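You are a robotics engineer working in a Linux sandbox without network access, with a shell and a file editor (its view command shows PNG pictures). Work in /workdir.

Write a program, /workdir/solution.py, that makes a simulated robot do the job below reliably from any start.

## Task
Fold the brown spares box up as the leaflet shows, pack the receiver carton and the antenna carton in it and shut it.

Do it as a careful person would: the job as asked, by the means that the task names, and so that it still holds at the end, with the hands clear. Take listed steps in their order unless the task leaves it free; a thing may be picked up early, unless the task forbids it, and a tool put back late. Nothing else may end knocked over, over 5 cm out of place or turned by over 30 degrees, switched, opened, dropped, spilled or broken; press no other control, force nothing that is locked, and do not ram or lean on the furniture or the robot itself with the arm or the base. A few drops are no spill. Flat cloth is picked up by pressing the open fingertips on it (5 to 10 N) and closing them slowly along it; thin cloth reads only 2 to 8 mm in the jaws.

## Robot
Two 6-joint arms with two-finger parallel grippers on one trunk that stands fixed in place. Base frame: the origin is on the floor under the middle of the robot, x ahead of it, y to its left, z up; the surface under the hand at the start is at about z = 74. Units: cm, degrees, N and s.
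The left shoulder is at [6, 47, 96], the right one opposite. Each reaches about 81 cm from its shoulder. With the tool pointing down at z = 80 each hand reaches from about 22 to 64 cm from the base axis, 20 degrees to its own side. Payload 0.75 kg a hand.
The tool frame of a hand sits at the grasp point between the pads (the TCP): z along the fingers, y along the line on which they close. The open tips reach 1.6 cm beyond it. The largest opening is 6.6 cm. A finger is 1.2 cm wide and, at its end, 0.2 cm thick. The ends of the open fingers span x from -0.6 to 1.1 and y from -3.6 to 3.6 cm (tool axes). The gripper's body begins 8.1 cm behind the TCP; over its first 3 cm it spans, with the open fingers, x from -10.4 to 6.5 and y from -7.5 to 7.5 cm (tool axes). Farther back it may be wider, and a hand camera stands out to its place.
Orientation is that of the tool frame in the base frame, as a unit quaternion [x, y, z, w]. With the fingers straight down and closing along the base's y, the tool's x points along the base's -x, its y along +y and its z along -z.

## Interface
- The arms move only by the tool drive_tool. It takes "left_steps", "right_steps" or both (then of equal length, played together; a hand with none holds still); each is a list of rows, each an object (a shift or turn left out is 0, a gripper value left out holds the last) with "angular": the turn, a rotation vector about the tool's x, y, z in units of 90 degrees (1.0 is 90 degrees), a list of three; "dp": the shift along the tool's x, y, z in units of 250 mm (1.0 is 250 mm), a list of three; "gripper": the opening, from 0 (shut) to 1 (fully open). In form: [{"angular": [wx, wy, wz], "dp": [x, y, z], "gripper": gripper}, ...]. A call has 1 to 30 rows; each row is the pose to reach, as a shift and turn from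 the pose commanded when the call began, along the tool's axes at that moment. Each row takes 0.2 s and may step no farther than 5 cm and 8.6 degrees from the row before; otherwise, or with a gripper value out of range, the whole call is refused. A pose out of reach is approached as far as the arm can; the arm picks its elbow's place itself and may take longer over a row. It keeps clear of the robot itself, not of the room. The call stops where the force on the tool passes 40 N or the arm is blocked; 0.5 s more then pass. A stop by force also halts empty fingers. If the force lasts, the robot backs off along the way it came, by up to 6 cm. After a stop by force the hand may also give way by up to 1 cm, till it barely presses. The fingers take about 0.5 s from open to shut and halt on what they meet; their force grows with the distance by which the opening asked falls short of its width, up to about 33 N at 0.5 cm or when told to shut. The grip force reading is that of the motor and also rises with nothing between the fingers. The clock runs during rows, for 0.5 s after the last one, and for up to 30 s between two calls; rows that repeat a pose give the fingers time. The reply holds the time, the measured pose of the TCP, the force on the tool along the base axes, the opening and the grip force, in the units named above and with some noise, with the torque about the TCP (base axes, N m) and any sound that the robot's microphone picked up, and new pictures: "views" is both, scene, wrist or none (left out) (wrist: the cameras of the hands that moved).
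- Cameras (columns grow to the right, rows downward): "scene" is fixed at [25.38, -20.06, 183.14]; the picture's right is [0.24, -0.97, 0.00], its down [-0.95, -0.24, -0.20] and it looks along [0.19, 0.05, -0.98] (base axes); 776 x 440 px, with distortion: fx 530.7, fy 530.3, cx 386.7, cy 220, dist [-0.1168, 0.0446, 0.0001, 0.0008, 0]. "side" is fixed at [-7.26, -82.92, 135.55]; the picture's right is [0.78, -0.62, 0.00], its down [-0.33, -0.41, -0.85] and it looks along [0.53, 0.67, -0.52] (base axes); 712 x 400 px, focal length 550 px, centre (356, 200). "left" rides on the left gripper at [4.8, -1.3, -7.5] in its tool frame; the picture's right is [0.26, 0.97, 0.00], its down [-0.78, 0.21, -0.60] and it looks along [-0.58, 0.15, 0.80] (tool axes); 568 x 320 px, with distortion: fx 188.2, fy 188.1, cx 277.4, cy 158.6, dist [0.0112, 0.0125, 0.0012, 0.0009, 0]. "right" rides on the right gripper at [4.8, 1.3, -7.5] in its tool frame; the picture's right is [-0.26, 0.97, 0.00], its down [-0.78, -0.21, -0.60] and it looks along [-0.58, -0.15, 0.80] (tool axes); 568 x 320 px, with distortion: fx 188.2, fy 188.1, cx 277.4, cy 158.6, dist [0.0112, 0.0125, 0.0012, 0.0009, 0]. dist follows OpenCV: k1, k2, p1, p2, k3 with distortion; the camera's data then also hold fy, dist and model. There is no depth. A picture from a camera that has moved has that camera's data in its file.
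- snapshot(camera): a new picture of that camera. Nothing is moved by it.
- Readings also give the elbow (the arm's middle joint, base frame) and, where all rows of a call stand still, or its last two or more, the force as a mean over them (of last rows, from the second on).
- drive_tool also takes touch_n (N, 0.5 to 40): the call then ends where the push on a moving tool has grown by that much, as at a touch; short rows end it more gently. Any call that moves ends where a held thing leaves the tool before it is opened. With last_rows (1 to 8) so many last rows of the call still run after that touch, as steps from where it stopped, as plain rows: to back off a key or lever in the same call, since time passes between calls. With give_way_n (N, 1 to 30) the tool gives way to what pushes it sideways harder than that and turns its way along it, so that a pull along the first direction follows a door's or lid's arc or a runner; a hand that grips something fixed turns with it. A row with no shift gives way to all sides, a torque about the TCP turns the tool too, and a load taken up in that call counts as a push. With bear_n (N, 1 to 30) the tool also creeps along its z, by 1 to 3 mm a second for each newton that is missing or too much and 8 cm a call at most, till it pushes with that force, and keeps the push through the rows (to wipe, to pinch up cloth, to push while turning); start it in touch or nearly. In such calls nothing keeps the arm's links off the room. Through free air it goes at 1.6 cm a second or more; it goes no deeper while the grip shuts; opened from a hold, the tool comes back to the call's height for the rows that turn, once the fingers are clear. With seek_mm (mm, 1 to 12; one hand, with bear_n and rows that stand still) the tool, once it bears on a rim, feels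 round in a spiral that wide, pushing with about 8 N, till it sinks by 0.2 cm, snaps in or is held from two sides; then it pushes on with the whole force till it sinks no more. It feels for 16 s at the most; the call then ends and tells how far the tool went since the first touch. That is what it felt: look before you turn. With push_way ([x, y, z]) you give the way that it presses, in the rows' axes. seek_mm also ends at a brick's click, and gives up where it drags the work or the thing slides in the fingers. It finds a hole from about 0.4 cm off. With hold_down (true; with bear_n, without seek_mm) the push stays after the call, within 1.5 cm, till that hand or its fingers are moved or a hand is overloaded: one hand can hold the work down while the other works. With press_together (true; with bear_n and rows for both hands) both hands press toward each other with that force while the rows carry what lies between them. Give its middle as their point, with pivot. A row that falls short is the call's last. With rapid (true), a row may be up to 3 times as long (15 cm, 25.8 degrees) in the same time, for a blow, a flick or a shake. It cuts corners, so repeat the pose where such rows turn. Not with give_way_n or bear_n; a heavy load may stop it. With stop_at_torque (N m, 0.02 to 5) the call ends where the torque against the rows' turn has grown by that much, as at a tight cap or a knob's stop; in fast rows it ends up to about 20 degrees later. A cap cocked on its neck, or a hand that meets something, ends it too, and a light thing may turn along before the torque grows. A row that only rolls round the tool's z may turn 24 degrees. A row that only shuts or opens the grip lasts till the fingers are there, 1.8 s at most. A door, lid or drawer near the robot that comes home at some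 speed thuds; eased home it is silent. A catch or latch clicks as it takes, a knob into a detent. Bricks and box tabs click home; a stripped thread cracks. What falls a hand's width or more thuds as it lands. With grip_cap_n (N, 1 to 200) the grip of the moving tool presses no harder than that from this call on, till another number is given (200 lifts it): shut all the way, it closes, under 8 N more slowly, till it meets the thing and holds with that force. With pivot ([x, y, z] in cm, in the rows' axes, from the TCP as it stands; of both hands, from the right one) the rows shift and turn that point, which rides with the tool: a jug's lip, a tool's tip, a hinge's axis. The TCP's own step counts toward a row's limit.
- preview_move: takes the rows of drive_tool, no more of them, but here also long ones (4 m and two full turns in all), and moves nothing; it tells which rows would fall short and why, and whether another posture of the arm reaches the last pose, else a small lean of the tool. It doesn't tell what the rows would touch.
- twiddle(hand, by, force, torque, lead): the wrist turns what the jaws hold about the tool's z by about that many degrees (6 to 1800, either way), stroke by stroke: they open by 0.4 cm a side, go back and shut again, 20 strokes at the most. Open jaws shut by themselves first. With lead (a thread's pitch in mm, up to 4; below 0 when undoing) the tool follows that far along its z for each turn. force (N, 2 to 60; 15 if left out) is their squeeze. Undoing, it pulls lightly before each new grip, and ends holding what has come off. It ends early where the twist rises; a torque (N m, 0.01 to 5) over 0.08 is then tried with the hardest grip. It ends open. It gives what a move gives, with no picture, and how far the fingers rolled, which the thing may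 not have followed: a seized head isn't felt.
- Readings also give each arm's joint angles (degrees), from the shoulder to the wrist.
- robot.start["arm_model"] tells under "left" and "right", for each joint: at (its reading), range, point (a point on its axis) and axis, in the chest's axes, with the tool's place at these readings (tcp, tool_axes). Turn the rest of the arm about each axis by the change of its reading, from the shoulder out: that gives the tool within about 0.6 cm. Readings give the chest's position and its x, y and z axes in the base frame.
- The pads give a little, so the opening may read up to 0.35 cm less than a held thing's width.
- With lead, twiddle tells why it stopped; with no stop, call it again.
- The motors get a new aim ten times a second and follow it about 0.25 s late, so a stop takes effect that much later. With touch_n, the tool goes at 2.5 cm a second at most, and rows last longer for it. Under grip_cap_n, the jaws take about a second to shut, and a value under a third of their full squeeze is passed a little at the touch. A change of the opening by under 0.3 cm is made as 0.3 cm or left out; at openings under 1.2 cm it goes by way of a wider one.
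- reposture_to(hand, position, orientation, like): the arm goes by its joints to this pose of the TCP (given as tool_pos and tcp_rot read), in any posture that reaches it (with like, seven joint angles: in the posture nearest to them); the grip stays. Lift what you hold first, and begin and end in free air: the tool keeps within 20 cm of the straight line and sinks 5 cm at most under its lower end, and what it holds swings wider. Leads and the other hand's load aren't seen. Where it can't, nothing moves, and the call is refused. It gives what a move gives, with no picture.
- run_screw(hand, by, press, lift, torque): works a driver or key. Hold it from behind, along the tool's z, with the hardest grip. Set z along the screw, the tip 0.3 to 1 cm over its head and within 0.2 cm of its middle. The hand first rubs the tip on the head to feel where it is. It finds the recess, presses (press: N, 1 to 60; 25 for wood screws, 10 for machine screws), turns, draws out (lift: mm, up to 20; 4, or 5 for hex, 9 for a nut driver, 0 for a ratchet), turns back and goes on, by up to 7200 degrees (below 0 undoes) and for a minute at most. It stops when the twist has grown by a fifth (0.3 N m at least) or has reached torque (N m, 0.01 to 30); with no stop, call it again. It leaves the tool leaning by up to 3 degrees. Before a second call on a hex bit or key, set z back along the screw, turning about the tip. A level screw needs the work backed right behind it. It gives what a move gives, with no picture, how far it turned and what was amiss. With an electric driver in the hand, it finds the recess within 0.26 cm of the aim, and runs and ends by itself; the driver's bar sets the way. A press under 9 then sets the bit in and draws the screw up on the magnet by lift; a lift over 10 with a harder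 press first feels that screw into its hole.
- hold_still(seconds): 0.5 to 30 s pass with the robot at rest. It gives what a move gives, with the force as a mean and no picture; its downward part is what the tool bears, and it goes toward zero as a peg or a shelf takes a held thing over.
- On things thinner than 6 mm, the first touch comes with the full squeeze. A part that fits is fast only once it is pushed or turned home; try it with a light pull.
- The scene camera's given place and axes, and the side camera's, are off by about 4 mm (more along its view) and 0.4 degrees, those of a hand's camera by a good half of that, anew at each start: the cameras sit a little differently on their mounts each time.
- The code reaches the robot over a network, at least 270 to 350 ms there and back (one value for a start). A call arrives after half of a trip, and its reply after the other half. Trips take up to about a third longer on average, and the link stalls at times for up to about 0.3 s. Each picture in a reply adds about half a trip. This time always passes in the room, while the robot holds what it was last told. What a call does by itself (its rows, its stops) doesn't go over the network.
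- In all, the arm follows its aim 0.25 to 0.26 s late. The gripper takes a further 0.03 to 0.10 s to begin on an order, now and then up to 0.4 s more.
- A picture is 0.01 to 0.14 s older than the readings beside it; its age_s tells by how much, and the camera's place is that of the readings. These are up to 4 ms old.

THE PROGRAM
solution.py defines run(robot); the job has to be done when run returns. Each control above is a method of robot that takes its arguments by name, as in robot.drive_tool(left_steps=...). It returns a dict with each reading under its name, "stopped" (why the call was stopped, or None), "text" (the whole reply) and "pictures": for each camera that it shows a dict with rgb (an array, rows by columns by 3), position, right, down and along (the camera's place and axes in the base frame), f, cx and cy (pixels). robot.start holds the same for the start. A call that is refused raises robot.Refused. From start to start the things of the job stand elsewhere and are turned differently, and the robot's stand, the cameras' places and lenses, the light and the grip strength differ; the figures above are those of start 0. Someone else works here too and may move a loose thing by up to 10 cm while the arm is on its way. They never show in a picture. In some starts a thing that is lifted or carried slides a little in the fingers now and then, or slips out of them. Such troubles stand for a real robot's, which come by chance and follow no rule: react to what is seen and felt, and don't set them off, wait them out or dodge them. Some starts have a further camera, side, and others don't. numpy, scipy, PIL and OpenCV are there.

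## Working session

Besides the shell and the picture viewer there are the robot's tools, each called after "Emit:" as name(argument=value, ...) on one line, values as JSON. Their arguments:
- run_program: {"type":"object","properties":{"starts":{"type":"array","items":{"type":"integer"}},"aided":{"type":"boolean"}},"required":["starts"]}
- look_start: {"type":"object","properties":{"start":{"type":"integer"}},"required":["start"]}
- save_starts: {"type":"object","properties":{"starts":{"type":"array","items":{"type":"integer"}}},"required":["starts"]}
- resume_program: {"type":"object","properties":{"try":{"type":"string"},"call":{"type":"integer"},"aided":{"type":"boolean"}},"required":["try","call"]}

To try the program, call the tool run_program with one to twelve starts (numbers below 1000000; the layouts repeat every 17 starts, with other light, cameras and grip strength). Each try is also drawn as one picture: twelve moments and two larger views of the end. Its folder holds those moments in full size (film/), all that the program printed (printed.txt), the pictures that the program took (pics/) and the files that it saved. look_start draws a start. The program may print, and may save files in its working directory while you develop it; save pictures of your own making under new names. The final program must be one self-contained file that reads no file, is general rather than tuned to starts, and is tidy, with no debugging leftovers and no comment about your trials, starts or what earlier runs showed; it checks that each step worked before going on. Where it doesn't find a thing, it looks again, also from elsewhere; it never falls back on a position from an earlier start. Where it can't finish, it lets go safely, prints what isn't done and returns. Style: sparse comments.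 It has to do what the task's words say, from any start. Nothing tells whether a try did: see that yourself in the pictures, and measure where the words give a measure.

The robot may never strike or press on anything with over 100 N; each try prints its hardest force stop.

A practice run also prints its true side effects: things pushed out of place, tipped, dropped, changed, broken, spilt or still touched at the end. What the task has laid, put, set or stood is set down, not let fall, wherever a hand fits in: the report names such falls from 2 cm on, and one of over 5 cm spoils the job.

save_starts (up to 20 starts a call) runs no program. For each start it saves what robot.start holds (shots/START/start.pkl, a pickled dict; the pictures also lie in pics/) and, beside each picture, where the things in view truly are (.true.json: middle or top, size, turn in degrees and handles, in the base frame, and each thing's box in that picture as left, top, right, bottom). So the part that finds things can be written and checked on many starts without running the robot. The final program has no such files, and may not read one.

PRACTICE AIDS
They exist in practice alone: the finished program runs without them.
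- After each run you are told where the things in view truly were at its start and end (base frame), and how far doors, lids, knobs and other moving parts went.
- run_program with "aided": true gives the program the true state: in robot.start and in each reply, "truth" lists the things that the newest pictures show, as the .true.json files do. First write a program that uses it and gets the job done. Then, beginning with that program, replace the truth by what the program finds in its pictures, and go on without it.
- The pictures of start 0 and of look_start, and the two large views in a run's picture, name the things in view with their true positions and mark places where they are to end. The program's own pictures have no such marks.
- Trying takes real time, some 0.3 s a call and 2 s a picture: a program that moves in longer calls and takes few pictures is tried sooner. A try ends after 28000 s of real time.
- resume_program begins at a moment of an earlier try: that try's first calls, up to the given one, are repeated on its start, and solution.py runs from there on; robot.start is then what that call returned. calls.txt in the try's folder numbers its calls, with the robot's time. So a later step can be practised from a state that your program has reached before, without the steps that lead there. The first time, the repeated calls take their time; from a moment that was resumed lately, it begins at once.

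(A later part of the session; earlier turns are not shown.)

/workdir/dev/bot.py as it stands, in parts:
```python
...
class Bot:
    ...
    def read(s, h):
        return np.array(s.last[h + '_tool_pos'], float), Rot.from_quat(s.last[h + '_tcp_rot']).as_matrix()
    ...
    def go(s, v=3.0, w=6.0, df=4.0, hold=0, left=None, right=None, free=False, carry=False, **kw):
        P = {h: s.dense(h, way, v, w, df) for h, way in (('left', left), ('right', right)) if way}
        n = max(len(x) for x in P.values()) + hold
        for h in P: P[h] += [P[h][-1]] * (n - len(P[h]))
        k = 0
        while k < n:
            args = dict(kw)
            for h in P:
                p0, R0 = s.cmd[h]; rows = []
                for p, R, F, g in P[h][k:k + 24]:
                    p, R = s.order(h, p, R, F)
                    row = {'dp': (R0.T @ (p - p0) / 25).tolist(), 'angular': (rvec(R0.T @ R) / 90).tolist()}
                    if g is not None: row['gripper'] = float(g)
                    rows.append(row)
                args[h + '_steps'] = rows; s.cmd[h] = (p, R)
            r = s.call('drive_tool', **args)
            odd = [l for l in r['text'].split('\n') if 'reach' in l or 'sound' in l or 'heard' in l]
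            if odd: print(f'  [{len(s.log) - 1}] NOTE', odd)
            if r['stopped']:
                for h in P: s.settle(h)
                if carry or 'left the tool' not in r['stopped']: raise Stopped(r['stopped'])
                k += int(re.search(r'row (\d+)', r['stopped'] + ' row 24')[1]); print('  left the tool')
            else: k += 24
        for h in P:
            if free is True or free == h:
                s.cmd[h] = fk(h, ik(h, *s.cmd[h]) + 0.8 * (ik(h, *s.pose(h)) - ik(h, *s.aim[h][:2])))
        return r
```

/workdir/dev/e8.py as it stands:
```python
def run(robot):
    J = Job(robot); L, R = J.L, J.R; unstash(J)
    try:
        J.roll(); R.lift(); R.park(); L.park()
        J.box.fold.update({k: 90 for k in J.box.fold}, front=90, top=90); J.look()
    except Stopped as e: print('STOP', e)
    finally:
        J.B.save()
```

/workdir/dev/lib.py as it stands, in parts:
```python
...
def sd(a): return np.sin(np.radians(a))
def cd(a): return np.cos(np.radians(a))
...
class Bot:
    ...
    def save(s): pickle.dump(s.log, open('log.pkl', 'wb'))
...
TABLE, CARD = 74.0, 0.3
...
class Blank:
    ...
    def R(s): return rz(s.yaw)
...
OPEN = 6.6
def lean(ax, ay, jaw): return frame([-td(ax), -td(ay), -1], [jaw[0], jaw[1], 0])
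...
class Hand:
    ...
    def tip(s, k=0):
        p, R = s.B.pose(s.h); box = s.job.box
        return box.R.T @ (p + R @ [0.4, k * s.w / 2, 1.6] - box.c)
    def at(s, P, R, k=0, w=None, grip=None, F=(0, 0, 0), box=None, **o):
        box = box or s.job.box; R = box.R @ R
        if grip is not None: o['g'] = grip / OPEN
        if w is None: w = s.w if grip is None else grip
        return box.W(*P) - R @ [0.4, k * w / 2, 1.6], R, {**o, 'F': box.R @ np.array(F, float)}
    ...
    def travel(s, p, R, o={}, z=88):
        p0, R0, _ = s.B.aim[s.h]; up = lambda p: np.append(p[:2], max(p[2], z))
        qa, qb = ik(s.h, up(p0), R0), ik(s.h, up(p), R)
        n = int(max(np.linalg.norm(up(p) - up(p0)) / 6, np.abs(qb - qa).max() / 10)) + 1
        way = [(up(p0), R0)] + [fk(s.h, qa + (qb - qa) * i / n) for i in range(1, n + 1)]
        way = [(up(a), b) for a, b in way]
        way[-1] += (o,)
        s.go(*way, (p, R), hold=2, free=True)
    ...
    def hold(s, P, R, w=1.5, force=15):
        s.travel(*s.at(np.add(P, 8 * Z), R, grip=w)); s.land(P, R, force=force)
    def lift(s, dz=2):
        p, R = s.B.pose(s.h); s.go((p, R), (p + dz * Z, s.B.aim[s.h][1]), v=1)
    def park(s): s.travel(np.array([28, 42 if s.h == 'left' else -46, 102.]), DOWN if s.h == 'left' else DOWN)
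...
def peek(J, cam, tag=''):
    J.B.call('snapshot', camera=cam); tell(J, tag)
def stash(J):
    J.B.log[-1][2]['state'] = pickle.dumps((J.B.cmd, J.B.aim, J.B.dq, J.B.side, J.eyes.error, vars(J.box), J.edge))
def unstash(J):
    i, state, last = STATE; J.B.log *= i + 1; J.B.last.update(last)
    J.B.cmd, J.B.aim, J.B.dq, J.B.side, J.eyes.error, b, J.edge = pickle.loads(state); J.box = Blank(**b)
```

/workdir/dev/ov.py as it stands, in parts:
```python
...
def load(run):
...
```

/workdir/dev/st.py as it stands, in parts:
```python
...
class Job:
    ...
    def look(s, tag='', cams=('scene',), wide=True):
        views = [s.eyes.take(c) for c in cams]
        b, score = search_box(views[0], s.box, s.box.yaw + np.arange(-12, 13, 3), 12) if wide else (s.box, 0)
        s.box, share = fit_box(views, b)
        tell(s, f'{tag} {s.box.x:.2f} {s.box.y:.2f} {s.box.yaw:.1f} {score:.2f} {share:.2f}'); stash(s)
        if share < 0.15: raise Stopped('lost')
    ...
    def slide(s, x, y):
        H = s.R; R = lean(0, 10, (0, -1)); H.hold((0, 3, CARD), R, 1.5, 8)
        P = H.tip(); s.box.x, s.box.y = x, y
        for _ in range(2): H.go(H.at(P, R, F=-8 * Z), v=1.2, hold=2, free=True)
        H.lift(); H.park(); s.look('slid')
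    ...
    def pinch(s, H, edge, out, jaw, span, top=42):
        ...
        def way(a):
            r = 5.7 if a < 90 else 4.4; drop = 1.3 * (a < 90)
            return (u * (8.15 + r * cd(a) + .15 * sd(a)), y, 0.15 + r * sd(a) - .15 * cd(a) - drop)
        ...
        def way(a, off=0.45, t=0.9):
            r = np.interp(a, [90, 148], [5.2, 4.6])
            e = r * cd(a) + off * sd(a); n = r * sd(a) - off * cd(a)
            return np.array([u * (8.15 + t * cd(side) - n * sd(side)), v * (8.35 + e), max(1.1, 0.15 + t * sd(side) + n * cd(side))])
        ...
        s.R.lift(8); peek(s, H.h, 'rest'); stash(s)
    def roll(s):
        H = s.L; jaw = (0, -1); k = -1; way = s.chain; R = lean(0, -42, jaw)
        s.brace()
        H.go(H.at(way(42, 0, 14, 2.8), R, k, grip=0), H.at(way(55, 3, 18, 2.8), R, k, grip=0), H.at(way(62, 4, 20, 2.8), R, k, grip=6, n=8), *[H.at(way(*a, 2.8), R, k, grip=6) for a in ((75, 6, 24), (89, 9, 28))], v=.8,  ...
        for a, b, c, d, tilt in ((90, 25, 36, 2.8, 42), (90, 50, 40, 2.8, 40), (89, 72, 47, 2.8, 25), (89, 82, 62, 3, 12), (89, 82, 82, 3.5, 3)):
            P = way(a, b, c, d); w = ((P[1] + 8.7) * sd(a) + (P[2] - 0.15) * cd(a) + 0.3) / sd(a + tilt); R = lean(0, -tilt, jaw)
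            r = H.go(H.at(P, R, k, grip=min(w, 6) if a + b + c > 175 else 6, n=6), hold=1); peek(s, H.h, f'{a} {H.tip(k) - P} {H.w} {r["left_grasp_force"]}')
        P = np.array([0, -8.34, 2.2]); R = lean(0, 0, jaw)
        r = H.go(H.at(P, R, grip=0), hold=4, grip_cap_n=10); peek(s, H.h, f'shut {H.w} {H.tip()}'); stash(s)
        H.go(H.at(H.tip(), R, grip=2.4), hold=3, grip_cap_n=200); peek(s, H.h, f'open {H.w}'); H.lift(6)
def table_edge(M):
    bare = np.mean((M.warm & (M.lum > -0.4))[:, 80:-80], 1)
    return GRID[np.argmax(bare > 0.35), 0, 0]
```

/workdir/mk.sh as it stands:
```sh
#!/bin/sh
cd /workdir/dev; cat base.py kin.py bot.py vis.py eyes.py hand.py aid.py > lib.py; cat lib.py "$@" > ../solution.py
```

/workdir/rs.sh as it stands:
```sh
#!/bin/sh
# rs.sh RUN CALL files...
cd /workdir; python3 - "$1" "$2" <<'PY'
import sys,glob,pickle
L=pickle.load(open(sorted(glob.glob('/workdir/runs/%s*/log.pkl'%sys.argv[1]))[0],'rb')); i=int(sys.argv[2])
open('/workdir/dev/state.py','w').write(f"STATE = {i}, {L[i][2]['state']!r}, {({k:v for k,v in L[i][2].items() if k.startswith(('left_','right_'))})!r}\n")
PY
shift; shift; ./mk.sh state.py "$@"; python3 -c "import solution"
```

View /workdir/runs/034_start10/film.png

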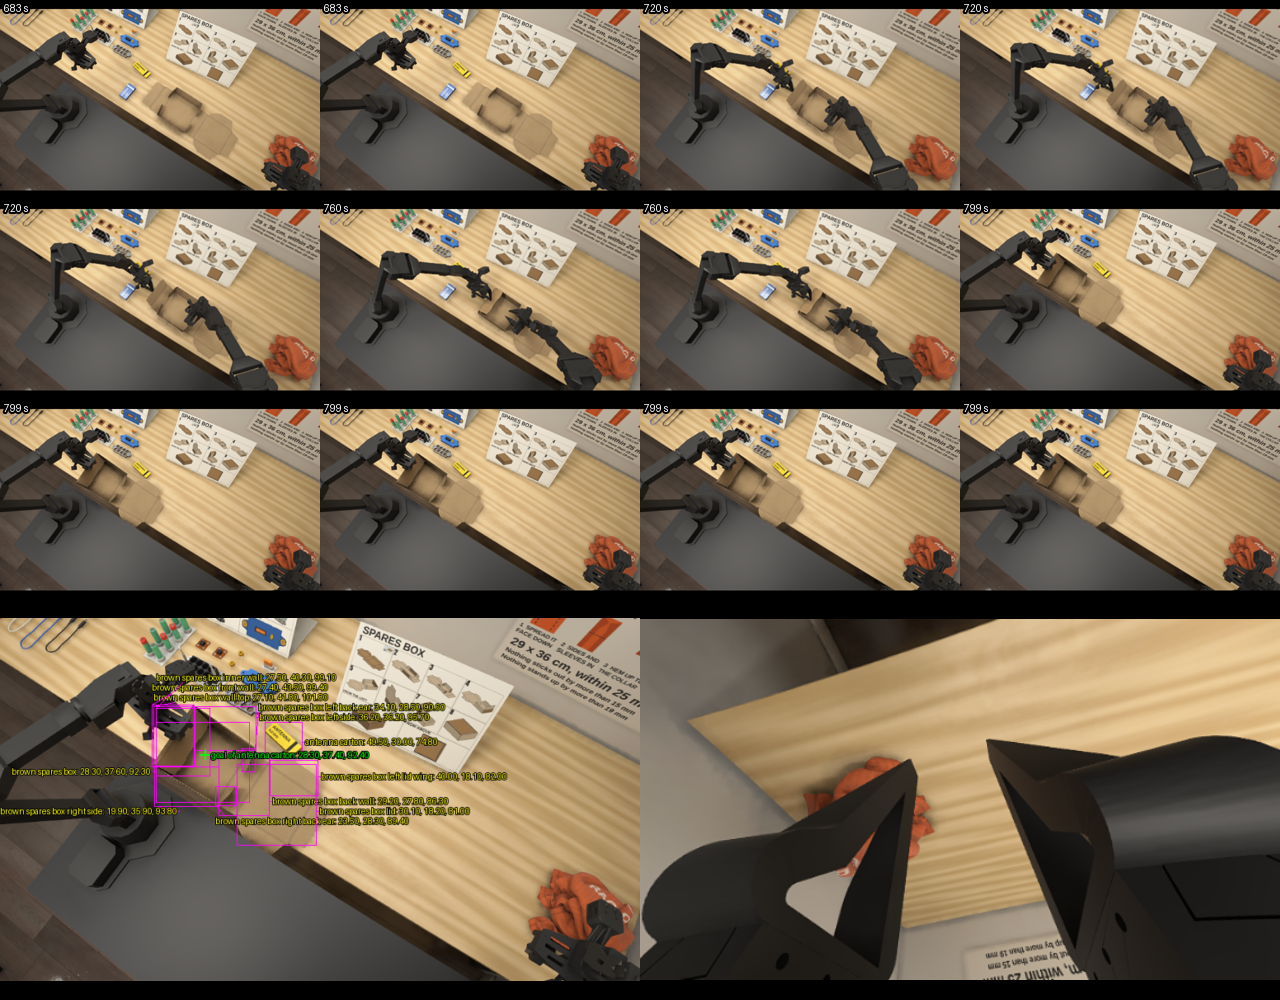

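```bash
cd /workdir
ls runs/034_start10/pics; cat dev/ov.py dev/mont.py dev/fl.py dev/util.py; python3 -c "
import json
d=json.load(open('shots/10/pics/000_scene.true.json'))
for t in d['things'][14:]: print(t)"
```

```text
350_left.json
350_left.png
356_right.json
356_right.png
358_right.json
358_right.png
360_right.json
360_right.png
362_right.json
362_right.png
364_right.json
364_right.png
366_right.json
366_right.png
367_left.json
367_left.png
369_left.json
369_left.png
372_left.json
372_left.png
374_left.json
374_left.png
377_left.json
377_left.png
380_left.json
380_left.png
383_left.json
383_left.png
385_left.json
385_left.png
387_left.json
387_left.png
393_scene.json
393_scene.png
import sys,glob; sys.path.insert(0,'/workdir/dev')
from cal import *
def load(run):
    run=sorted(glob.glob(f'/workdir/runs/{run}*'))[0] if not run.startswith('/') else run
    L=pickle.load(open(run+'/log.pkl','rb')); files=sorted(f for f in glob.glob(run+'/pics/*.png') if not f.split('/')[-1].startswith('000'))
    files.sort(key=lambda f:int(f.split('/')[-1].split('_')[0]))
    idx=[(j,c) for j,e in enumerate(L) if e[0]!='start' for c in e[2]['cams']]
    files=files[len(files)-len(idx):]; out={}; last={}
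    for j,e in enumerate(L):
        last={**last,**e[2]}
        for (jj,c),f in zip(idx,files):
            if jj==j: out[j]=(c,f,last)
    return L,out
def view(L,pics,j):
    c,f,last=pics[j]; assert c in f
    k=next(i for i in list(range(j,len(L)))+list(range(j,0,-1)) if 'state' in L[i][2]); st=pickle.loads(L[k][2]['state'])
    class B:
        def call(s,*a,**k): return {'pictures':{c:loadpic(f)}}
        def read(s,h): return np.array(last[h+'_tool_pos']),Rot.from_quat(last[h+'_tcp_rot']).as_matrix()
    E=Eyes(B()); E.error=st[4]; return E.take(c),Blank(**st[5]),true_state(L[j][2])
def wire(v,box,s=1.6):
    im=cv2.resize(v.rgb.astype(np.uint8),None,fx=s,fy=s,interpolation=cv2.INTER_CUBIC); F=box.frames()
    for k,(R,t) in F.items():
        P=BORDERS[k][:,0]@R.T+t; ok=box.depth(v.p,P,F,k)>0.99
        for q in v.project(P[ok]): cv2.circle(im,tuple(np.int32((q+.5)*s-.5)),1,(255,0,255),-1)
    return im
if __name__=='__main__':
    L,pics=load(sys.argv[1]); ims=[]
    for j in sys.argv[2:]:
        v,box,(b,f,_)=view(L,pics,int(j.strip('r'))); box.fold.update(f)
        ims.append(wire(v,box,1.6 if v.cam!='scene' else 1.17) if 'r' not in j else cv2.resize(v.rgb.astype(np.uint8),(909,512)))
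    tile(ims,2)
import sys
from PIL import Image, ImageDraw
def mont(files,out,cols=2,scale=1.0,crop=None):
    ims=[]
    for f in files:
        im=Image.open(f).convert('RGB')
        if crop: im=im.crop(crop)
        im=im.resize((int(im.width*scale),int(im.height*scale)),Image.LANCZOS)
        ImageDraw.Draw(im).text((3,3),f.split('/')[-1],fill=(255,0,255)); ims.append(im)
    w=max(i.width for i in ims);h=max(i.height for i in ims);rows=(len(ims)+cols-1)//cols
    M=Image.new('RGB',(w*cols,h*rows))
    for j,im in enumerate(ims): M.paste(im,((j%cols)*w,(j//cols)*h))
    M.save(out)
if __name__=='__main__':
    a=sys.argv[1:]; cols=int(a[0]); sc=float(a[1]); crop=None
    if ',' in a[2]: crop=tuple(map(int,a.pop(2).split(',')))
    mont(a[2:],'/workdir/a.png',cols,sc,crop)
import sys,glob; sys.path.insert(0,'/workdir/dev')
from lib import *
L=pickle.load(open(sorted(glob.glob('/workdir/runs/%s*/log.pkl'%sys.argv[1]))[0],'rb'))
h=sys.argv[2]; a,b=int(sys.argv[3]),int(sys.argv[4])
for i,(n,ar,r,cmd,aim,dq) in enumerate(L):
    if not a<=i<=b or h+'_tool_pos' not in r or n=='snapshot': continue
    q=ik(h,np.array(r[h+'_tool_pos']),Rot.from_quat(r[h+'_tcp_rot']).as_matrix()); p,R=fk(h,q+dq[h]); w=r[h+'_grip_width']
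    t=[p+R@[.4,k*w/2,1.6]-[0,0,74] for k in (-1,1)]
    print(i,'tips',*t,'err',p-aim[h][0],np.round(rvec(R@aim[h][1].T),1),'F',np.round(r.get(h+'_mean force',r[h+'_wrist_force'])),'ask',np.round(aim[h][2]),'w',w,r[h+'_grasp_force'],(r['stopped'] or '')[:200])
import json,glob,pickle,numpy as np,cv2
from PIL import Image
np.set_printoptions(precision=2, suppress=True, linewidth=170)
def loadpic(path):
    c=json.load(open(path.replace('.png','.json')))
    c={k:(np.array(v) if isinstance(v,list) else v) for k,v in c.items()}
    c['rgb']=np.array(Image.open(path).convert('RGB')); return c
def proj(c,P):
    P=np.asarray(P,float)-c['position']; z=P@c['along']; x=P@c['right']/z; y=P@c['down']/z
    d=c.get('dist')
    if d is not None:
        r=x*x+y*y; k=1+d[0]*r+d[1]*r*r+d[4]*r**3
        x,y=x*k+2*d[2]*x*y+d[3]*(r+2*x*x), y*k+d[2]*(r+2*y*y)+2*d[3]*x*y
    return np.stack([c['cx']+c['f']*x,c['cy']+c.get('fy',c['f'])*y],-1)
def truth(i):
    T={}
    for f in glob.glob(f'/workdir/shots/{i}/pics/*.true.json'):
        for t in json.load(open(f))['things']: T[t['name']]=t
    return T
def rz(a):
    a=np.radians(a);return np.array([[np.cos(a),-np.sin(a),0],[np.sin(a),np.cos(a),0],[0,0,1]])
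{'name': 'brown spares box left lid wing', 'centre': [43.8, -23.0, 74.1], 'handles': [[45.2, -24.8, 74.1]], 'moves': 'turns', 'axis': [-0.28, -0.96, 0.0], 'pivot': [41.7, -22.0, 74.1], 'now': 0.0, 'shut_open': [90.0, 0.0], 'box': [497, 256, 546, 307]}
{'name': 'brown spares box left front ear', 'centre': [54.2, 9.5, 74.1], 'handles': [[53.8, 12.0, 74.1]], 'moves': 'turns', 'axis': [0.96, -0.28, 0.0], 'pivot': [53.5, 6.7, 74.1], 'now': -0.0, 'shut_open': [90.0, 0.0], 'box': [408, 161, 440, 187]}
```

```bash
cd /workdir; ls *.png pics; ls runs | tail -40; python3 - <<'E'
from PIL import Image
import glob
for f in ['m0.png','m1.png','m2.png','b.png']:
    print(f, Image.open(f).size)
E
ls runs/001*/ runs/001*/pics | head -40
```

```text
a.png
b.png
m0.png
m1.png
m2.png

pics:
002_start0
003_start10
004_start10
005_start10
006_start10
006_start6
007_start10
008_start4
009_start10
010_start10
011_start11
012_start11
013_start11
014_start11
015_start10
016_start10
016_start14
017_start10
018_start10
019_start10
020_start10
021_start10
022_start10
023_start10
024_start10
025_start10
026_start10
027_start10
028_start10
029_start10
030_start10
031_start10
032_start10
033_start10
034_start10
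m0.png (2136, 1200)
m1.png (2136, 1200)
m2.png (1552, 1320)
b.png (1424, 800)ls: cannot access 'runs/001*/': No such file or directory
ls: cannot access 'runs/001*/pics': No such file or directory
```

```bash
cd /workdir; ls runs/002_start0 runs/002_start0/pics runs/002_start0/film; ls runs/003_start10/pics | head; cat dev/rect.py; cat runs/002_start0/printed.txt | head
```

```text
runs/002_start0:
calls.txt
film
film.png
log.pkl
pics
printed.txt
solution.py

runs/002_start0/film:
00_0s.png
01_3s.png
02_10s.png
03_17s.png
04_23s.png
05_30s.png
06_30s.png
07_36s.png
08_42s.png
09_47s.png
10_53s.png
11_56s.png

runs/002_start0/pics:
000_left.json
000_left.png
000_right.json
000_right.png
000_scene.json
000_scene.png
000_side.json
000_side.png
001_scene.json
001_scene.png
002_side.json
002_side.png
004_right.json
004_right.png
005_right.json
005_right.png
007_right.json
007_right.png
009_right.json
009_right.png
012_left.json
012_left.png
012_right.json
012_right.png
012_scene.json
012_scene.png
014_left.json
014_left.png
015_right.json
015_right.png
017_left.json
017_left.png
000_left.json
000_left.png
000_right.json
000_right.png
000_scene.json
000_scene.png
000_side.json
000_side.png
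005_scene.json
005_scene.png
from util import *
def rect(c,b,s=20):
    u,v=np.meshgrid(np.arange(-24,40,1/s),np.arange(-17,17,1/s))
    P=np.stack([v,u,0*u],-1)@rz(b['yaw']).T+[b['centre'][0],b['centre'][1],74.3]
    m=proj(c,P).astype(np.float32)
    return cv2.remap(c['rgb'],m[...,0],m[...,1],cv2.INTER_CUBIC)
outs=[]
for f,i in (('/workdir/runs/002_start0/pics/001_scene.png',0),('/workdir/shots/4/pics/000_side.png',4),('/workdir/shots/0/pics/000_side.png',0)):
    outs.append(rect(loadpic(f),truth(i)['brown spares box']))
Image.fromarray(np.vstack(outs)).save('/workdir/a.png')
clock: 3.3
left_tool_pos: [30.07, 39.88, 104.95]
left_tcp_rot: [0.001, 1.0, -0.007, -0.003]
left_wrist_force: [3.6, -2.5, 1.8]
left_ft_torque: [0.05, -0.07, 0.08]
left_grip_width: 6.6
left_grasp_force: 0.0
left_joint angles: [15.8, -20.4, 0.0, 112.8, 0.9, 87.6, 15.6]
left_elbow: [1.3, 48.31, 126.21]
right_tool_pos: [31.62, -59.61, 104.58]
```

```bash
cd /workdir; python3 dev/mont.py 2 1.3 runs/002_start0/pics/007_right.png runs/002_start0/pics/009_right.png runs/002_start0/pics/015_right.png runs/002_start0/pics/017_left.png runs/002_start0/pics/014_left.png runs/002_start0/pics/005_right.png
```

```text
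(no output)
```

View /workdir/a.png

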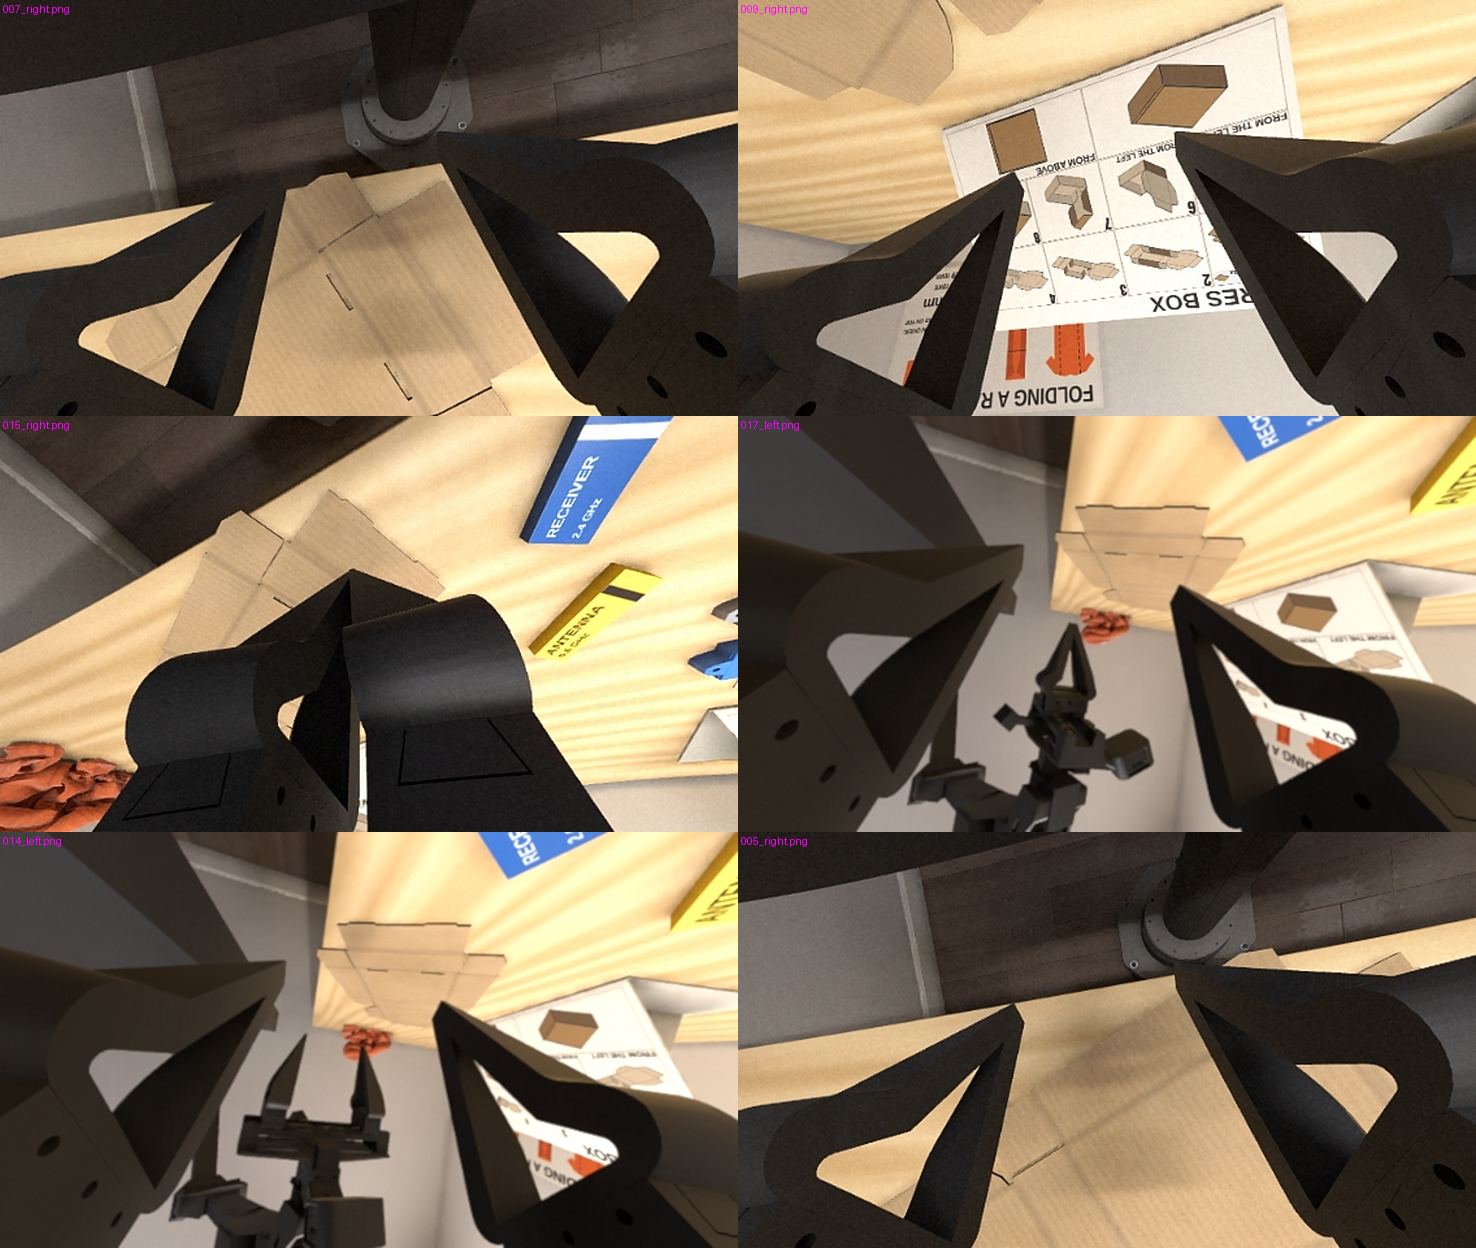

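```bash
cd /workdir; python3 - <<'E'
import re
s=open('dev/st.py').read()
a=s.index('    def roll(s):'); b=s.index('def table_edge')
s=s[:a]+'''    def roll(s):
        H = s.L; jaw = (0, -1); k = -1; way = s.chain; R = lean(0, -42, jaw)
        H.go(H.at(way(42, 0, 14, 2.8), R, k, grip=0), H.at(way(55, 3, 18, 2.8), R, k, grip=0), H.at(way(62, 4, 20, 2.8), R, k, grip=6, n=8), *[H.at(way(*a, 2.8), R, k, grip=6) for a in ((75, 6, 24), (89, 9, 28))], v=.8, hold=1, free=True); peek(s, H.h, 'up')
        for a, b, c, d, tilt in ((90, 25, 36, 2.8, 42), (90, 50, 40, 2.8, 40), (89, 72, 42, 2.8, 25), (89, 85, 45, 3.4, 10), (89, 88, 48, 4.4, 3), (89, 88, 55, 5, 0)):
            P = way(a, b, c, d); w = ((P[1] + 8.7) * sd(a) + (P[2] - 0.15) * cd(a) + 0.3) / sd(a + tilt); R = lean(0, -tilt, jaw)
            r = H.go(H.at(P, R, k, grip=min(w, 6) if a + b + c > 175 else 6, n=6), hold=1); peek(s, H.h, f'{a} {H.tip(k) - P} {H.w} {r["left_grasp_force"]}')
        stash(s)
        for w in (3.6, 2.9, 2.2, 1.5, 0.9, 0):
            r = H.go(H.at((0, -8.85 + max(w, 1) / 2, 1.3), R, grip=w, n=2), hold=2); peek(s, H.h, f'shut {H.w} {H.tip()} {r["left_grasp_force"]}')
        stash(s)
        H.go(H.at(H.tip(), R, grip=2.4), hold=3); peek(s, H.h, f'open {H.w}')
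        H.go(H.at(H.tip(), R, grip=5), hold=3); peek(s, H.h, f'open {H.w}'); H.lift(8)
'''+s[b:]
open('dev/st.py','w').write(s)
s=open('dev/bot.py').read()
s=s.replace("odd = [l for l in r['text'].split('\\n') if 'reach' in l or 'sound' in l or 'heard' in l]","odd = [l for l in r['text'].split('\\n') if re.search('reach|sound|heard|click|thud', l)]")
open('dev/bot.py','w').write(s)
E
./rs.sh 034 306 st.py e8.py; python3 - <<'E'
import pickle
L=pickle.load(open('/workdir/runs/034_start10/log.pkl','rb'))
print(L[322][2]['text'][:1500]); print(list(L[322][2].keys()))
E
```

```text
clock: 777.6
left_tool_pos: [40.2, 5.4, 78.9]
left_tcp_rot: [0.001, 1.0, -0.015, 0.004]
left_wrist_force: [-4.7, 4.3, 8.1]
left_mean force: [-3.83, 4.6, 8.39]
left_ft_torque: [-0.33, -0.06, -0.04]
left_grip_width: 1.89
left_grasp_force: 8.2
left_joint angles: [50.3, 47.8, 0.0, 67.7, 0.8, 63.0, 49.8]
left_elbow: [22.68, 26.81, 111.79]
right_tool_pos: [40.93, -8.87, 80.09]
right_tcp_rot: [-0.55, 0.662, 0.337, 0.382]
right_wrist_force: [-0.5, -0.3, -0.1]
right_mean force: [-0.58, -0.29, 0.26]
right_ft_torque: [0.09, 0.01, -0.01]
right_grip_width: 3.58
right_grasp_force: 0.1
right_joint angles: [32.9, 38.7, 0.0, 111.4, 112.0, 44.9, -146.4]
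right_elbow: [25.7, -34.31, 115.71]
left joints allow a turn about the tool's z of: [220.0, -120.0]
chest position: [0.0, 0.0, 96.0]
chest axes: [[1.0, 0.0, 0.0001], [0.0, 1.0, 0.0], [-0.0001, 0.0, 1.0]]
['stopped', 'text', 'clock', 'left_tool_pos', 'left_tcp_rot', 'left_wrist_force', 'left_mean force', 'left_ft_torque', 'left_grip_width', 'left_grasp_force', 'left_joint angles', 'left_elbow', 'right_tool_pos', 'right_tcp_rot', 'right_wrist_force', 'right_mean force', 'right_ft_torque', 'right_grip_width', 'right_grasp_force', 'right_joint angles', 'right_elbow', "left joints allow a turn about the tool's z of", 'chest position', 'chest axes', 'truth', 'cams']
```

Emit:
resume_program(try="runs/034_start10", call=306, aided=true)

```text
start 10: the program ran to its end; ended at 815 s after 37 calls; force stops 0; side effects: none; picture: runs/035_start10/film.png
truly, at the start (base frame, cm): brown spares box middle [40.5, 1.8, 74.1], turned 164.0 degrees; receiver carton middle [33.3, 29.1, 74.8], turned -5.0 degrees; brown spares box inside top [40.5, 1.6, 74.3], turned 164.0 degrees; antenna carton middle [49.5, 30.0, 74.8], turned -103.0 degrees; brown spares box back wall middle [37.4, -9.3, 74.1], turned to -0.0 degrees (shut 90.0, open 0.0); brown spares box right back ear middle [26.9, -6.0, 74.1], turned to 0.0 degrees (shut 90.0, open 0.0); brown spares box right side middle [29.9, 4.8, 74.1], turned to -0.0 degrees (shut 90.0, open 0.0); brown spares box left back ear middle [48.0, -12.1, 74.1], turned to 0.0 degrees (shut 90.0, open 0.0); brown spares box left side middle [51.1, -1.3, 74.1], turned to -0.0 degrees (shut 90.0, open 0.0); brown spares box lid middle [34.3, -19.9, 74.1], turned to 0.0 degrees (shut 90.0, open 0.0); brown spares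 box right lid wing middle [24.7, -17.5, 74.1], turned to 0.0 degrees (shut 90.0, open 0.0); brown spares box front wall middle [43.7, 12.8, 74.1], turned to -0.0 degrees (shut 90.0, open 0.0); brown spares box right front ear middle [33.1, 15.6, 74.1], turned to -0.0 degrees (shut 90.0, open 0.0); brown spares box wall top middle [44.6, 15.9, 74.1], turned to -0.0 degrees (shut 90.0, open 0.0); brown spares box left lid wing middle [43.8, -23.0, 74.1], turned to 0.0 degrees (shut 90.0, open 0.0); brown spares box left front ear middle [54.2, 9.5, 74.1], turned to -0.0 degrees (shut 90.0, open 0.0)
truly, at the end (base frame, cm): brown spares box middle [39.1, -2.2, 74.1], turned 177.0 degrees; receiver carton middle [33.3, 29.1, 74.8], turned -5.0 degrees; brown spares box inside top [39.1, -2.4, 74.3], turned 177.0 degrees; antenna carton middle [49.5, 30.0, 74.8], turned -103.0 degrees; brown spares box lid flap middle [37.5, -35.2, 74.2], turned to 0.0 degrees (shut 90.0, open 0.0); brown spares box right lid wing middle [28.1, -24.6, 74.2], turned to 0.3 degrees (shut 90.0, open 0.0); brown spares box lid middle [38.0, -24.7, 74.2], turned to -0.0 degrees (shut 90.0, open 0.0); orange t-shirt middle [48.4, -67.2, 78.0], its own corners (two of the hem, then the upper outer ends) [[49.3, -55.4, 74.2], [50.2, -68.3, 74.2], [38.0, -57.1, 74.2], [55.4, -59.9, 74.1]], the middle of its top edge [46.0, -80.5, 74.5], 13% lying open; grey cell spacer middle [54.0, 48.5, 75.0], turned -90.0 degrees; brown spares box left lid wing middle [47.9, -25.6, 74.2], turned to 0.2 degrees (shut 90.0, open 0.0); brown spares box right back ear middle [33.3, -11.0, 77.1], turned to 75.7 degrees (shut 90.0, open 0.0); brown spares box wall top middle [39.6, 6.1, 79.9], turned to 80.6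 degrees (shut 90.0, open 0.0); brown spares box right front ear middle [34.3, 6.4, 77.1], turned to 89.6 degrees (shut 90.0, open 0.0); brown spares box back wall middle [38.6, -13.7, 74.2], turned to 0.0 degrees (shut 90.0, open 0.0); blue pack lid middle [62.7, 48.5, 75.7], turned -90.0 degrees; brown spares box front wall middle [39.6, 6.5, 77.0], turned to 89.6 degrees (shut 90.0, open 0.0)
truly, parts that move: brown spares box back wall turns from 90 (shut) to 0 (open) degrees: -0 at the start, -0 to 0.8 on the way, 0 at the end; brown spares box right back ear turns from 90 (shut) to 0 (open) degrees: 0 at the start, 0 to 80.9 on the way, 75.7 at the end; brown spares box right side turns from 90 (shut) to 0 (open) degrees: -0 at the start, -0 to 90 on the way, 88.7 at the end; brown spares box left back ear turns from 90 (shut) to 0 (open) degrees: 0 at the start, 0 to 80.8 on the way, 71.3 at the end; brown spares box left side turns from 90 (shut) to 0 (open) degrees: -0 at the start, -0 to 90 on the way, 88.7 at the end; brown spares box lid turns from 90 (shut) to 0 (open) degrees: 0 at the start, -0.4 to 0 on the way, -0 at the end; brown spares box right lid wing turns from 90 (shut) to 0 (open) degrees: 0 at the start, 0 to 0.3 on the way, 0.3 at the end; brown spares box front wall turns from 90 (shut) to 0 (open) degrees: -0 at the start, -0 to 90.5 on the way, 89.6 at the end
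[308] up | 39.3 -2.0 176.0 t1 top=7 inn=24 fro=90 EFb=80 ENb=80 EFf=90 ENf=90 SF=87 SN=89
[310] 90 [-0.54 -0.32  0.18] 5.97 0.0 | 39.4 -2.0 176.0 t1 top=26 inn=34 fro=90 EFf=90 EFb=79 ENb=80 ENf=90 SF=87 SN=89
[312] 90 [-0.54 -0.15  0.38] 4.77 0.2 | 39.4 -2.0 176.0  top=50 inn=34 fro=90 EFf=90 ENf=90 EFb=78 ENb=79 SF=88 SN=89
  left the tool
[315] 89 [-0.53 -0.06  0.43] 4.08 0.5 | 39.3 -2.2 176.0  top=71 inn=35 fro=90 EFf=90 ENf=90 EFb=77 ENb=79 SF=88 SN=88
[317] 89 [-0.47  0.01  0.45] 3.79 0.6 | 39.3 -2.2 176.0  top=88 inn=35 fro=90 EFf=90 ENf=90 EFb=77 ENb=79 SF=89 SN=89
[319] 89 [-0.4   0.01  0.39] 4.19 0.4 | 39.3 -2.2 176.0  inn=37 top=94 fro=90 EFf=90 ENf=90 EFb=77 ENb=79 SF=90 SN=90
[321] 89 [-0.43  0.03  0.36] 4.14 1.5 | 39.3 -2.2 176.0  inn=41 fro=90 top=97 EFf=90 ENf=90 EFb=77 ENb=79 SF=90 SN=90
[323] shut 3.63 [-0.27 -7.02  1.54] 0.0 | 39.3 -2.3 176.0  inn=51 fro=90 top=98 EFf=90 ENf=90 EFb=77 ENb=79 SF=90 SN=90
[325] shut 2.75 [-0.12 -7.36  1.19] 2.7 | 39.3 -2.4 177.0  inn=62 fro=90 top=97 EFf=90 ENf=90 EFb=77 ENb=79 SF=90 SN=90
[327] shut 2.4 [-0.1  -7.58  1.23] 10.3 | 39.2 -2.4 177.0  inn=72 fro=89 top=91 EFf=90 ENf=90 EFb=75 ENb=79 SF=89 SN=90
[329] shut 1.74 [-0.01 -7.97  1.28] 13.6 | 39.2 -2.3 177.0  inn=93 fro=89 top=77 EFf=90 ENf=90 EFb=73 ENb=78 SF=89 SN=89
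  left the tool
[331] shut 0.86 [ 0.04 -8.4   1.05] 13.0 | 39.2 -2.3 177.0  fro=90 inn=100 top=80 EFf=90 ENf=90 EFb=72 ENb=76 SF=89 SN=89
  [332] NOTE ['heard: click, click']
[333] shut 0.86 [ 0.07 -8.49  1.09] 14.8 | 39.1 -2.2 177.0  fro=90 inn=100 top=81 EFf=90 ENf=90 EFb=72 ENb=76 SF=89 SN=89
[335] open 2.37 | 39.1 -2.2 177.0  fro=90 inn=99 top=81 EFf=90 ENf=90 EFb=71 ENb=76 SF=89 SN=89
[337] open 4.96 | 39.1 -2.2 177.0  fro=90 inn=99 top=81 EFf=90 ENf=90 EFb=71 ENb=76 SF=89 SN=89
[343]  39.03 -2.24 177.0 0.73 0.86 | 39.1 -2.2 177.0  ENb=76 top=81 ENf=90 fro=90
```

```bash
cd /workdir
ls runs/035_start10/pics | tail -3; python3 - <<'E'
import pickle
L=pickle.load(open('/workdir/runs/035_start10/log.pkl','rb'))
print([ (k,v) for k,v in L[332][2].items() if 'hear' in k or 'sound' in k])
E
python3 dev/ov.py 035 r343 r337
```

```text
401_left.png
408_scene.json
408_scene.png
[('heard', 'click, click')]
```

View /workdir/a.png

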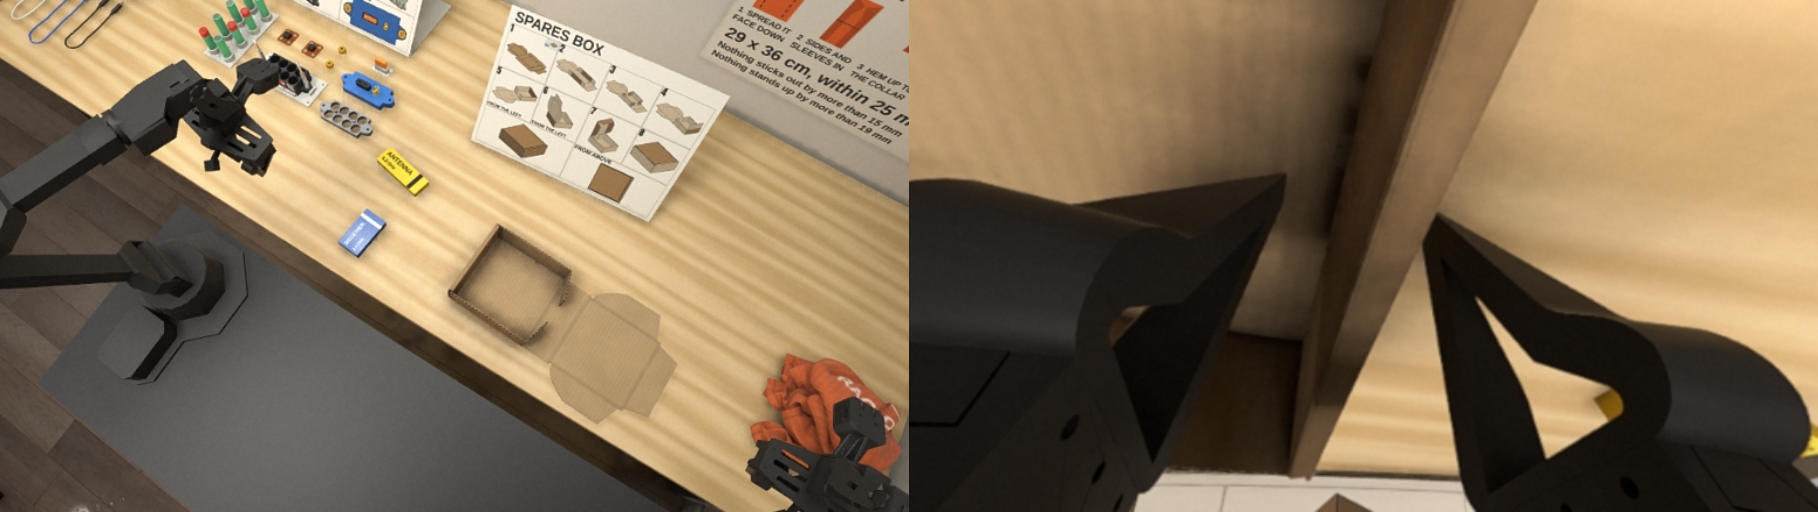

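```bash
cd /workdir
python3 - <<'E'
s=open('dev/st.py').read()
b=s.index('def table_edge')
s=s[:b]+'''    def over(s, key, hinge, out, jaw, top, tilt=(0, 15), span=4.9):
        H = s.R; out = np.array([*out, 0.]); k = np.sign(np.dot(out[:2], jaw)); R = lean(*tilt, jaw); hinge = np.array([*hinge, 0.15])
        def way(a):
            r = span if a < 90 else span - 1.1
            return hinge + (r * cd(a) + .15 * sd(a)) * out + (r * sd(a) - .15 * cd(a) - 1.1 * (a < 90) + 0.3 * (a < 20)) * Z
        P = hinge + (span + 0.8) * out
        H.travel(*H.at(P + 7 * Z, R, k, grip=OPEN))
        H.go(H.at(P + 0.45 * Z, R, k), v=1.5, hold=2, free=True)
        H.go(H.at(way(17), R, k, F=-5 * out), v=.5, hold=2)
        H.go(*[H.at(way(a), R, k, F=-5 * out) for a in (30, 45, 60)], v=.6, hold=1); peek(s, H.h, f'carry {H.tip(k) - way(60)}')
        H.go(*[H.at(way(a), R, k) for a in np.arange(80, top - 4, 12)], v=1, hold=1, free=True)
        for _ in range(2): H.go(H.at(way(top), R, k), hold=2, free=True)
        peek(s, H.h, f'over {H.tip(k) - way(top)}')
        H.go(*[H.at(way(a), R, k) for a in np.arange(top - 15, 0.64 * top - 25, -15)], v=1.5)
        H.go(H.at(H.tip(k) + 0.7 * out, R, k), H.at(H.tip(k) + 0.7 * out + 5 * Z, R, k), v=1.5); s.box.fold[key] = 0.64 * top - 8.8; peek(s, H.h, 'rest')
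'''+s[b:]
open('dev/st.py','w').write(s)
open('dev/e8.py','w').write('''def run(robot):
    J = Job(robot); L, R = J.L, J.R; unstash(J)
    try:
        J.box.fold.update({('ear', 1, 1): 76, ('ear', -1, 1): 72, 'top': 81, 'inner': 99})
        J.slide(39, 6)
        J.pinch(R, (0, 35.6), (0, 1), (0, -1), 4.9); J.box.fold['flap'] = 15; R.park(); J.look('flap')
        for u in (1, -1):
            J.pinch(R, (12.6 * u, 24), (u, 0), (-1, 0), 4.9); J.box.fold['wing', u] = 15; R.park(); J.look('wing')
        L.hold((0, 16.5, CARD), lean(0, -35, (1, 0)), force=18)
        for u in (1, -1): J.over(('wing', u), (7.7 * u, 24), (u, 0), (-1, 0), 158)
        peek(J, 'scene'); stash(J)
    except Stopped as e: print('STOP', e)
    finally:
        J.B.save()
''')
E
./rs.sh 035 343 st.py e8.py
```

```text
(no output)
```

Emit:
resume_program(try="runs/035_start10", call=343, aided=true)

```text
start 10: the program ran to its end; ended at 873 s after 27 calls; force stops 1, the hardest at 40 N; side effects: spares box flap is still touched; picture: runs/036_start10/film.png
truly, at the start (base frame, cm): brown spares box middle [40.5, 1.8, 74.1], turned 164.0 degrees; receiver carton middle [33.3, 29.1, 74.8], turned -5.0 degrees; brown spares box inside top [40.5, 1.6, 74.3], turned 164.0 degrees; antenna carton middle [49.5, 30.0, 74.8], turned -103.0 degrees; brown spares box back wall middle [37.4, -9.3, 74.1], turned to -0.0 degrees (shut 90.0, open 0.0); brown spares box right back ear middle [26.9, -6.0, 74.1], turned to 0.0 degrees (shut 90.0, open 0.0); brown spares box right side middle [29.9, 4.8, 74.1], turned to -0.0 degrees (shut 90.0, open 0.0); brown spares box left back ear middle [48.0, -12.1, 74.1], turned to 0.0 degrees (shut 90.0, open 0.0); brown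 spares box left side middle [51.1, -1.3, 74.1], turned to -0.0 degrees (shut 90.0, open 0.0); brown spares box lid middle [34.3, -19.9, 74.1], turned to 0.0 degrees (shut 90.0, open 0.0); brown spares box right lid wing middle [24.7, -17.5, 74.1], turned to 0.0 degrees (shut 90.0, open 0.0); brown spares box front wall middle [43.7, 12.8, 74.1], turned to -0.0 degrees (shut 90.0, open 0.0); brown spares box right front ear middle [33.1, 15.6, 74.1], turned to -0.0 degrees (shut 90.0, open 0.0); brown spares box wall top middle [44.6, 15.9, 74.1], turned to -0.0 degrees (shut 90.0, open 0.0); brown spares box left lid wing middle [43.8, -23.0, 74.1], turned to 0.0 degrees (shut 90.0, open 0.0); brown spares box left front ear middle [54.2, 9.5, 74.1], turned to -0.0 degrees (shut 90.0, open 0.0)
truly, at the end (base frame, cm): brown spares box middle [39.9, 6.0, 74.2], turned 178.0 degrees; receiver carton middle [33.3, 29.1, 74.8], turned -5.0 degrees; brown spares box inside top [39.9, 5.9, 74.3], turned 178.0 degrees; antenna carton middle [49.5, 30.0, 74.8], turned -103.0 degrees; brown spares box lid flap middle [38.5, -26.4, 75.8], turned to 42.3 degrees (shut 90.0, open 0.0); brown spares box lid middle [39.0, -16.5, 74.1], turned to -0.0 degrees (shut 90.0, open 0.0); brown spares box left lid wing middle [48.9, -17.3, 74.2], turned to 0.2 degrees (shut 90.0, open 0.0); brown spares box right lid wing middle [29.0, -16.4, 74.2], turned to 0.3 degrees (shut 90.0, open 0.0); brown spares box back wall middle [39.4, -5.5, 74.1], turned to -0.0 degrees (shut 90.0, open 0.0); brown spares box left back ear middle [45.0, -3.5, 77.1], turned to 71.3 degrees (shut 90.0, open 0.0); brown spares box right back ear middle [34.2, -2.8, 77.1], turned to 75.6 degrees (shut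 90.0, open 0.0); brown spares box left side middle [48.1, 5.7, 77.0], turned to 88.7 degrees (shut 90.0, open 0.0); brown spares box right side middle [31.7, 6.4, 77.0], turned to 88.7 degrees (shut 90.0, open 0.0); brown spares box wall top middle [40.3, 14.4, 79.9], turned to 80.6 degrees (shut 90.0, open 0.0); brown spares box right front ear middle [35.0, 14.6, 77.1], turned to 89.6 degrees (shut 90.0, open 0.0); grey cell spacer middle [54.0, 48.5, 75.0], turned -90.0 degrees
truly, parts that move: brown spares box back wall turns from 90 (shut) to 0 (open) degrees: -0 at the start, -0 to 0.8 on the way, -0 at the end; brown spares box right back ear turns from 90 (shut) to 0 (open) degrees: 0 at the start, 0 to 80.2 on the way, 75.6 at the end; brown spares box right side turns from 90 (shut) to 0 (open) degrees: -0 at the start, -0 to 90 on the way, 88.7 at the end; brown spares box left back ear turns from 90 (shut) to 0 (open) degrees: 0 at the start, 0 to 79.9 on the way, 71.3 at the end; brown spares box left side turns from 90 (shut) to 0 (open) degrees: -0 at the start, -0 to 90 on the way, 88.7 at the end; brown spares box lid turns from 90 (shut) to 0 (open) degrees: 0 at the start, -0.4 to 0 on the way, -0 at the end; brown spares box right lid wing turns from 90 (shut) to 0 (open) degrees: 0 at the start, 0 to 0.3 on the way, 0.3 at the end; brown spares box front wall turns from 90 (shut) to 0 (open) degrees: -0 at the start, -0 to 90.5 on the way, 89.6 at the end
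[355] slid 39.79 5.50 177.3 0.79 0.86 | 39.9 5.5 177.0  top=81 ENf=90 fro=90 inn=99 EFf=90 SN=89
[369]  rolled [ 0.08 30.34  0.29] [(5.38, 10.4), (5.34, 9.3), (5.3, 11.1), (5.26, 7.9), (5.2, 6.1), (5.14, 6.8), (5.07, 7.5)] | 39.9 5.3 177.0  fla=47 EFb=71 ENb=76 SF=89 SN=89 top=81 ENf=90
STOP stopped in row 2 (right hand): the force on the tool passed its limit at 40 N (the readings are from after the stop); the commanded pose is now the measured one
```

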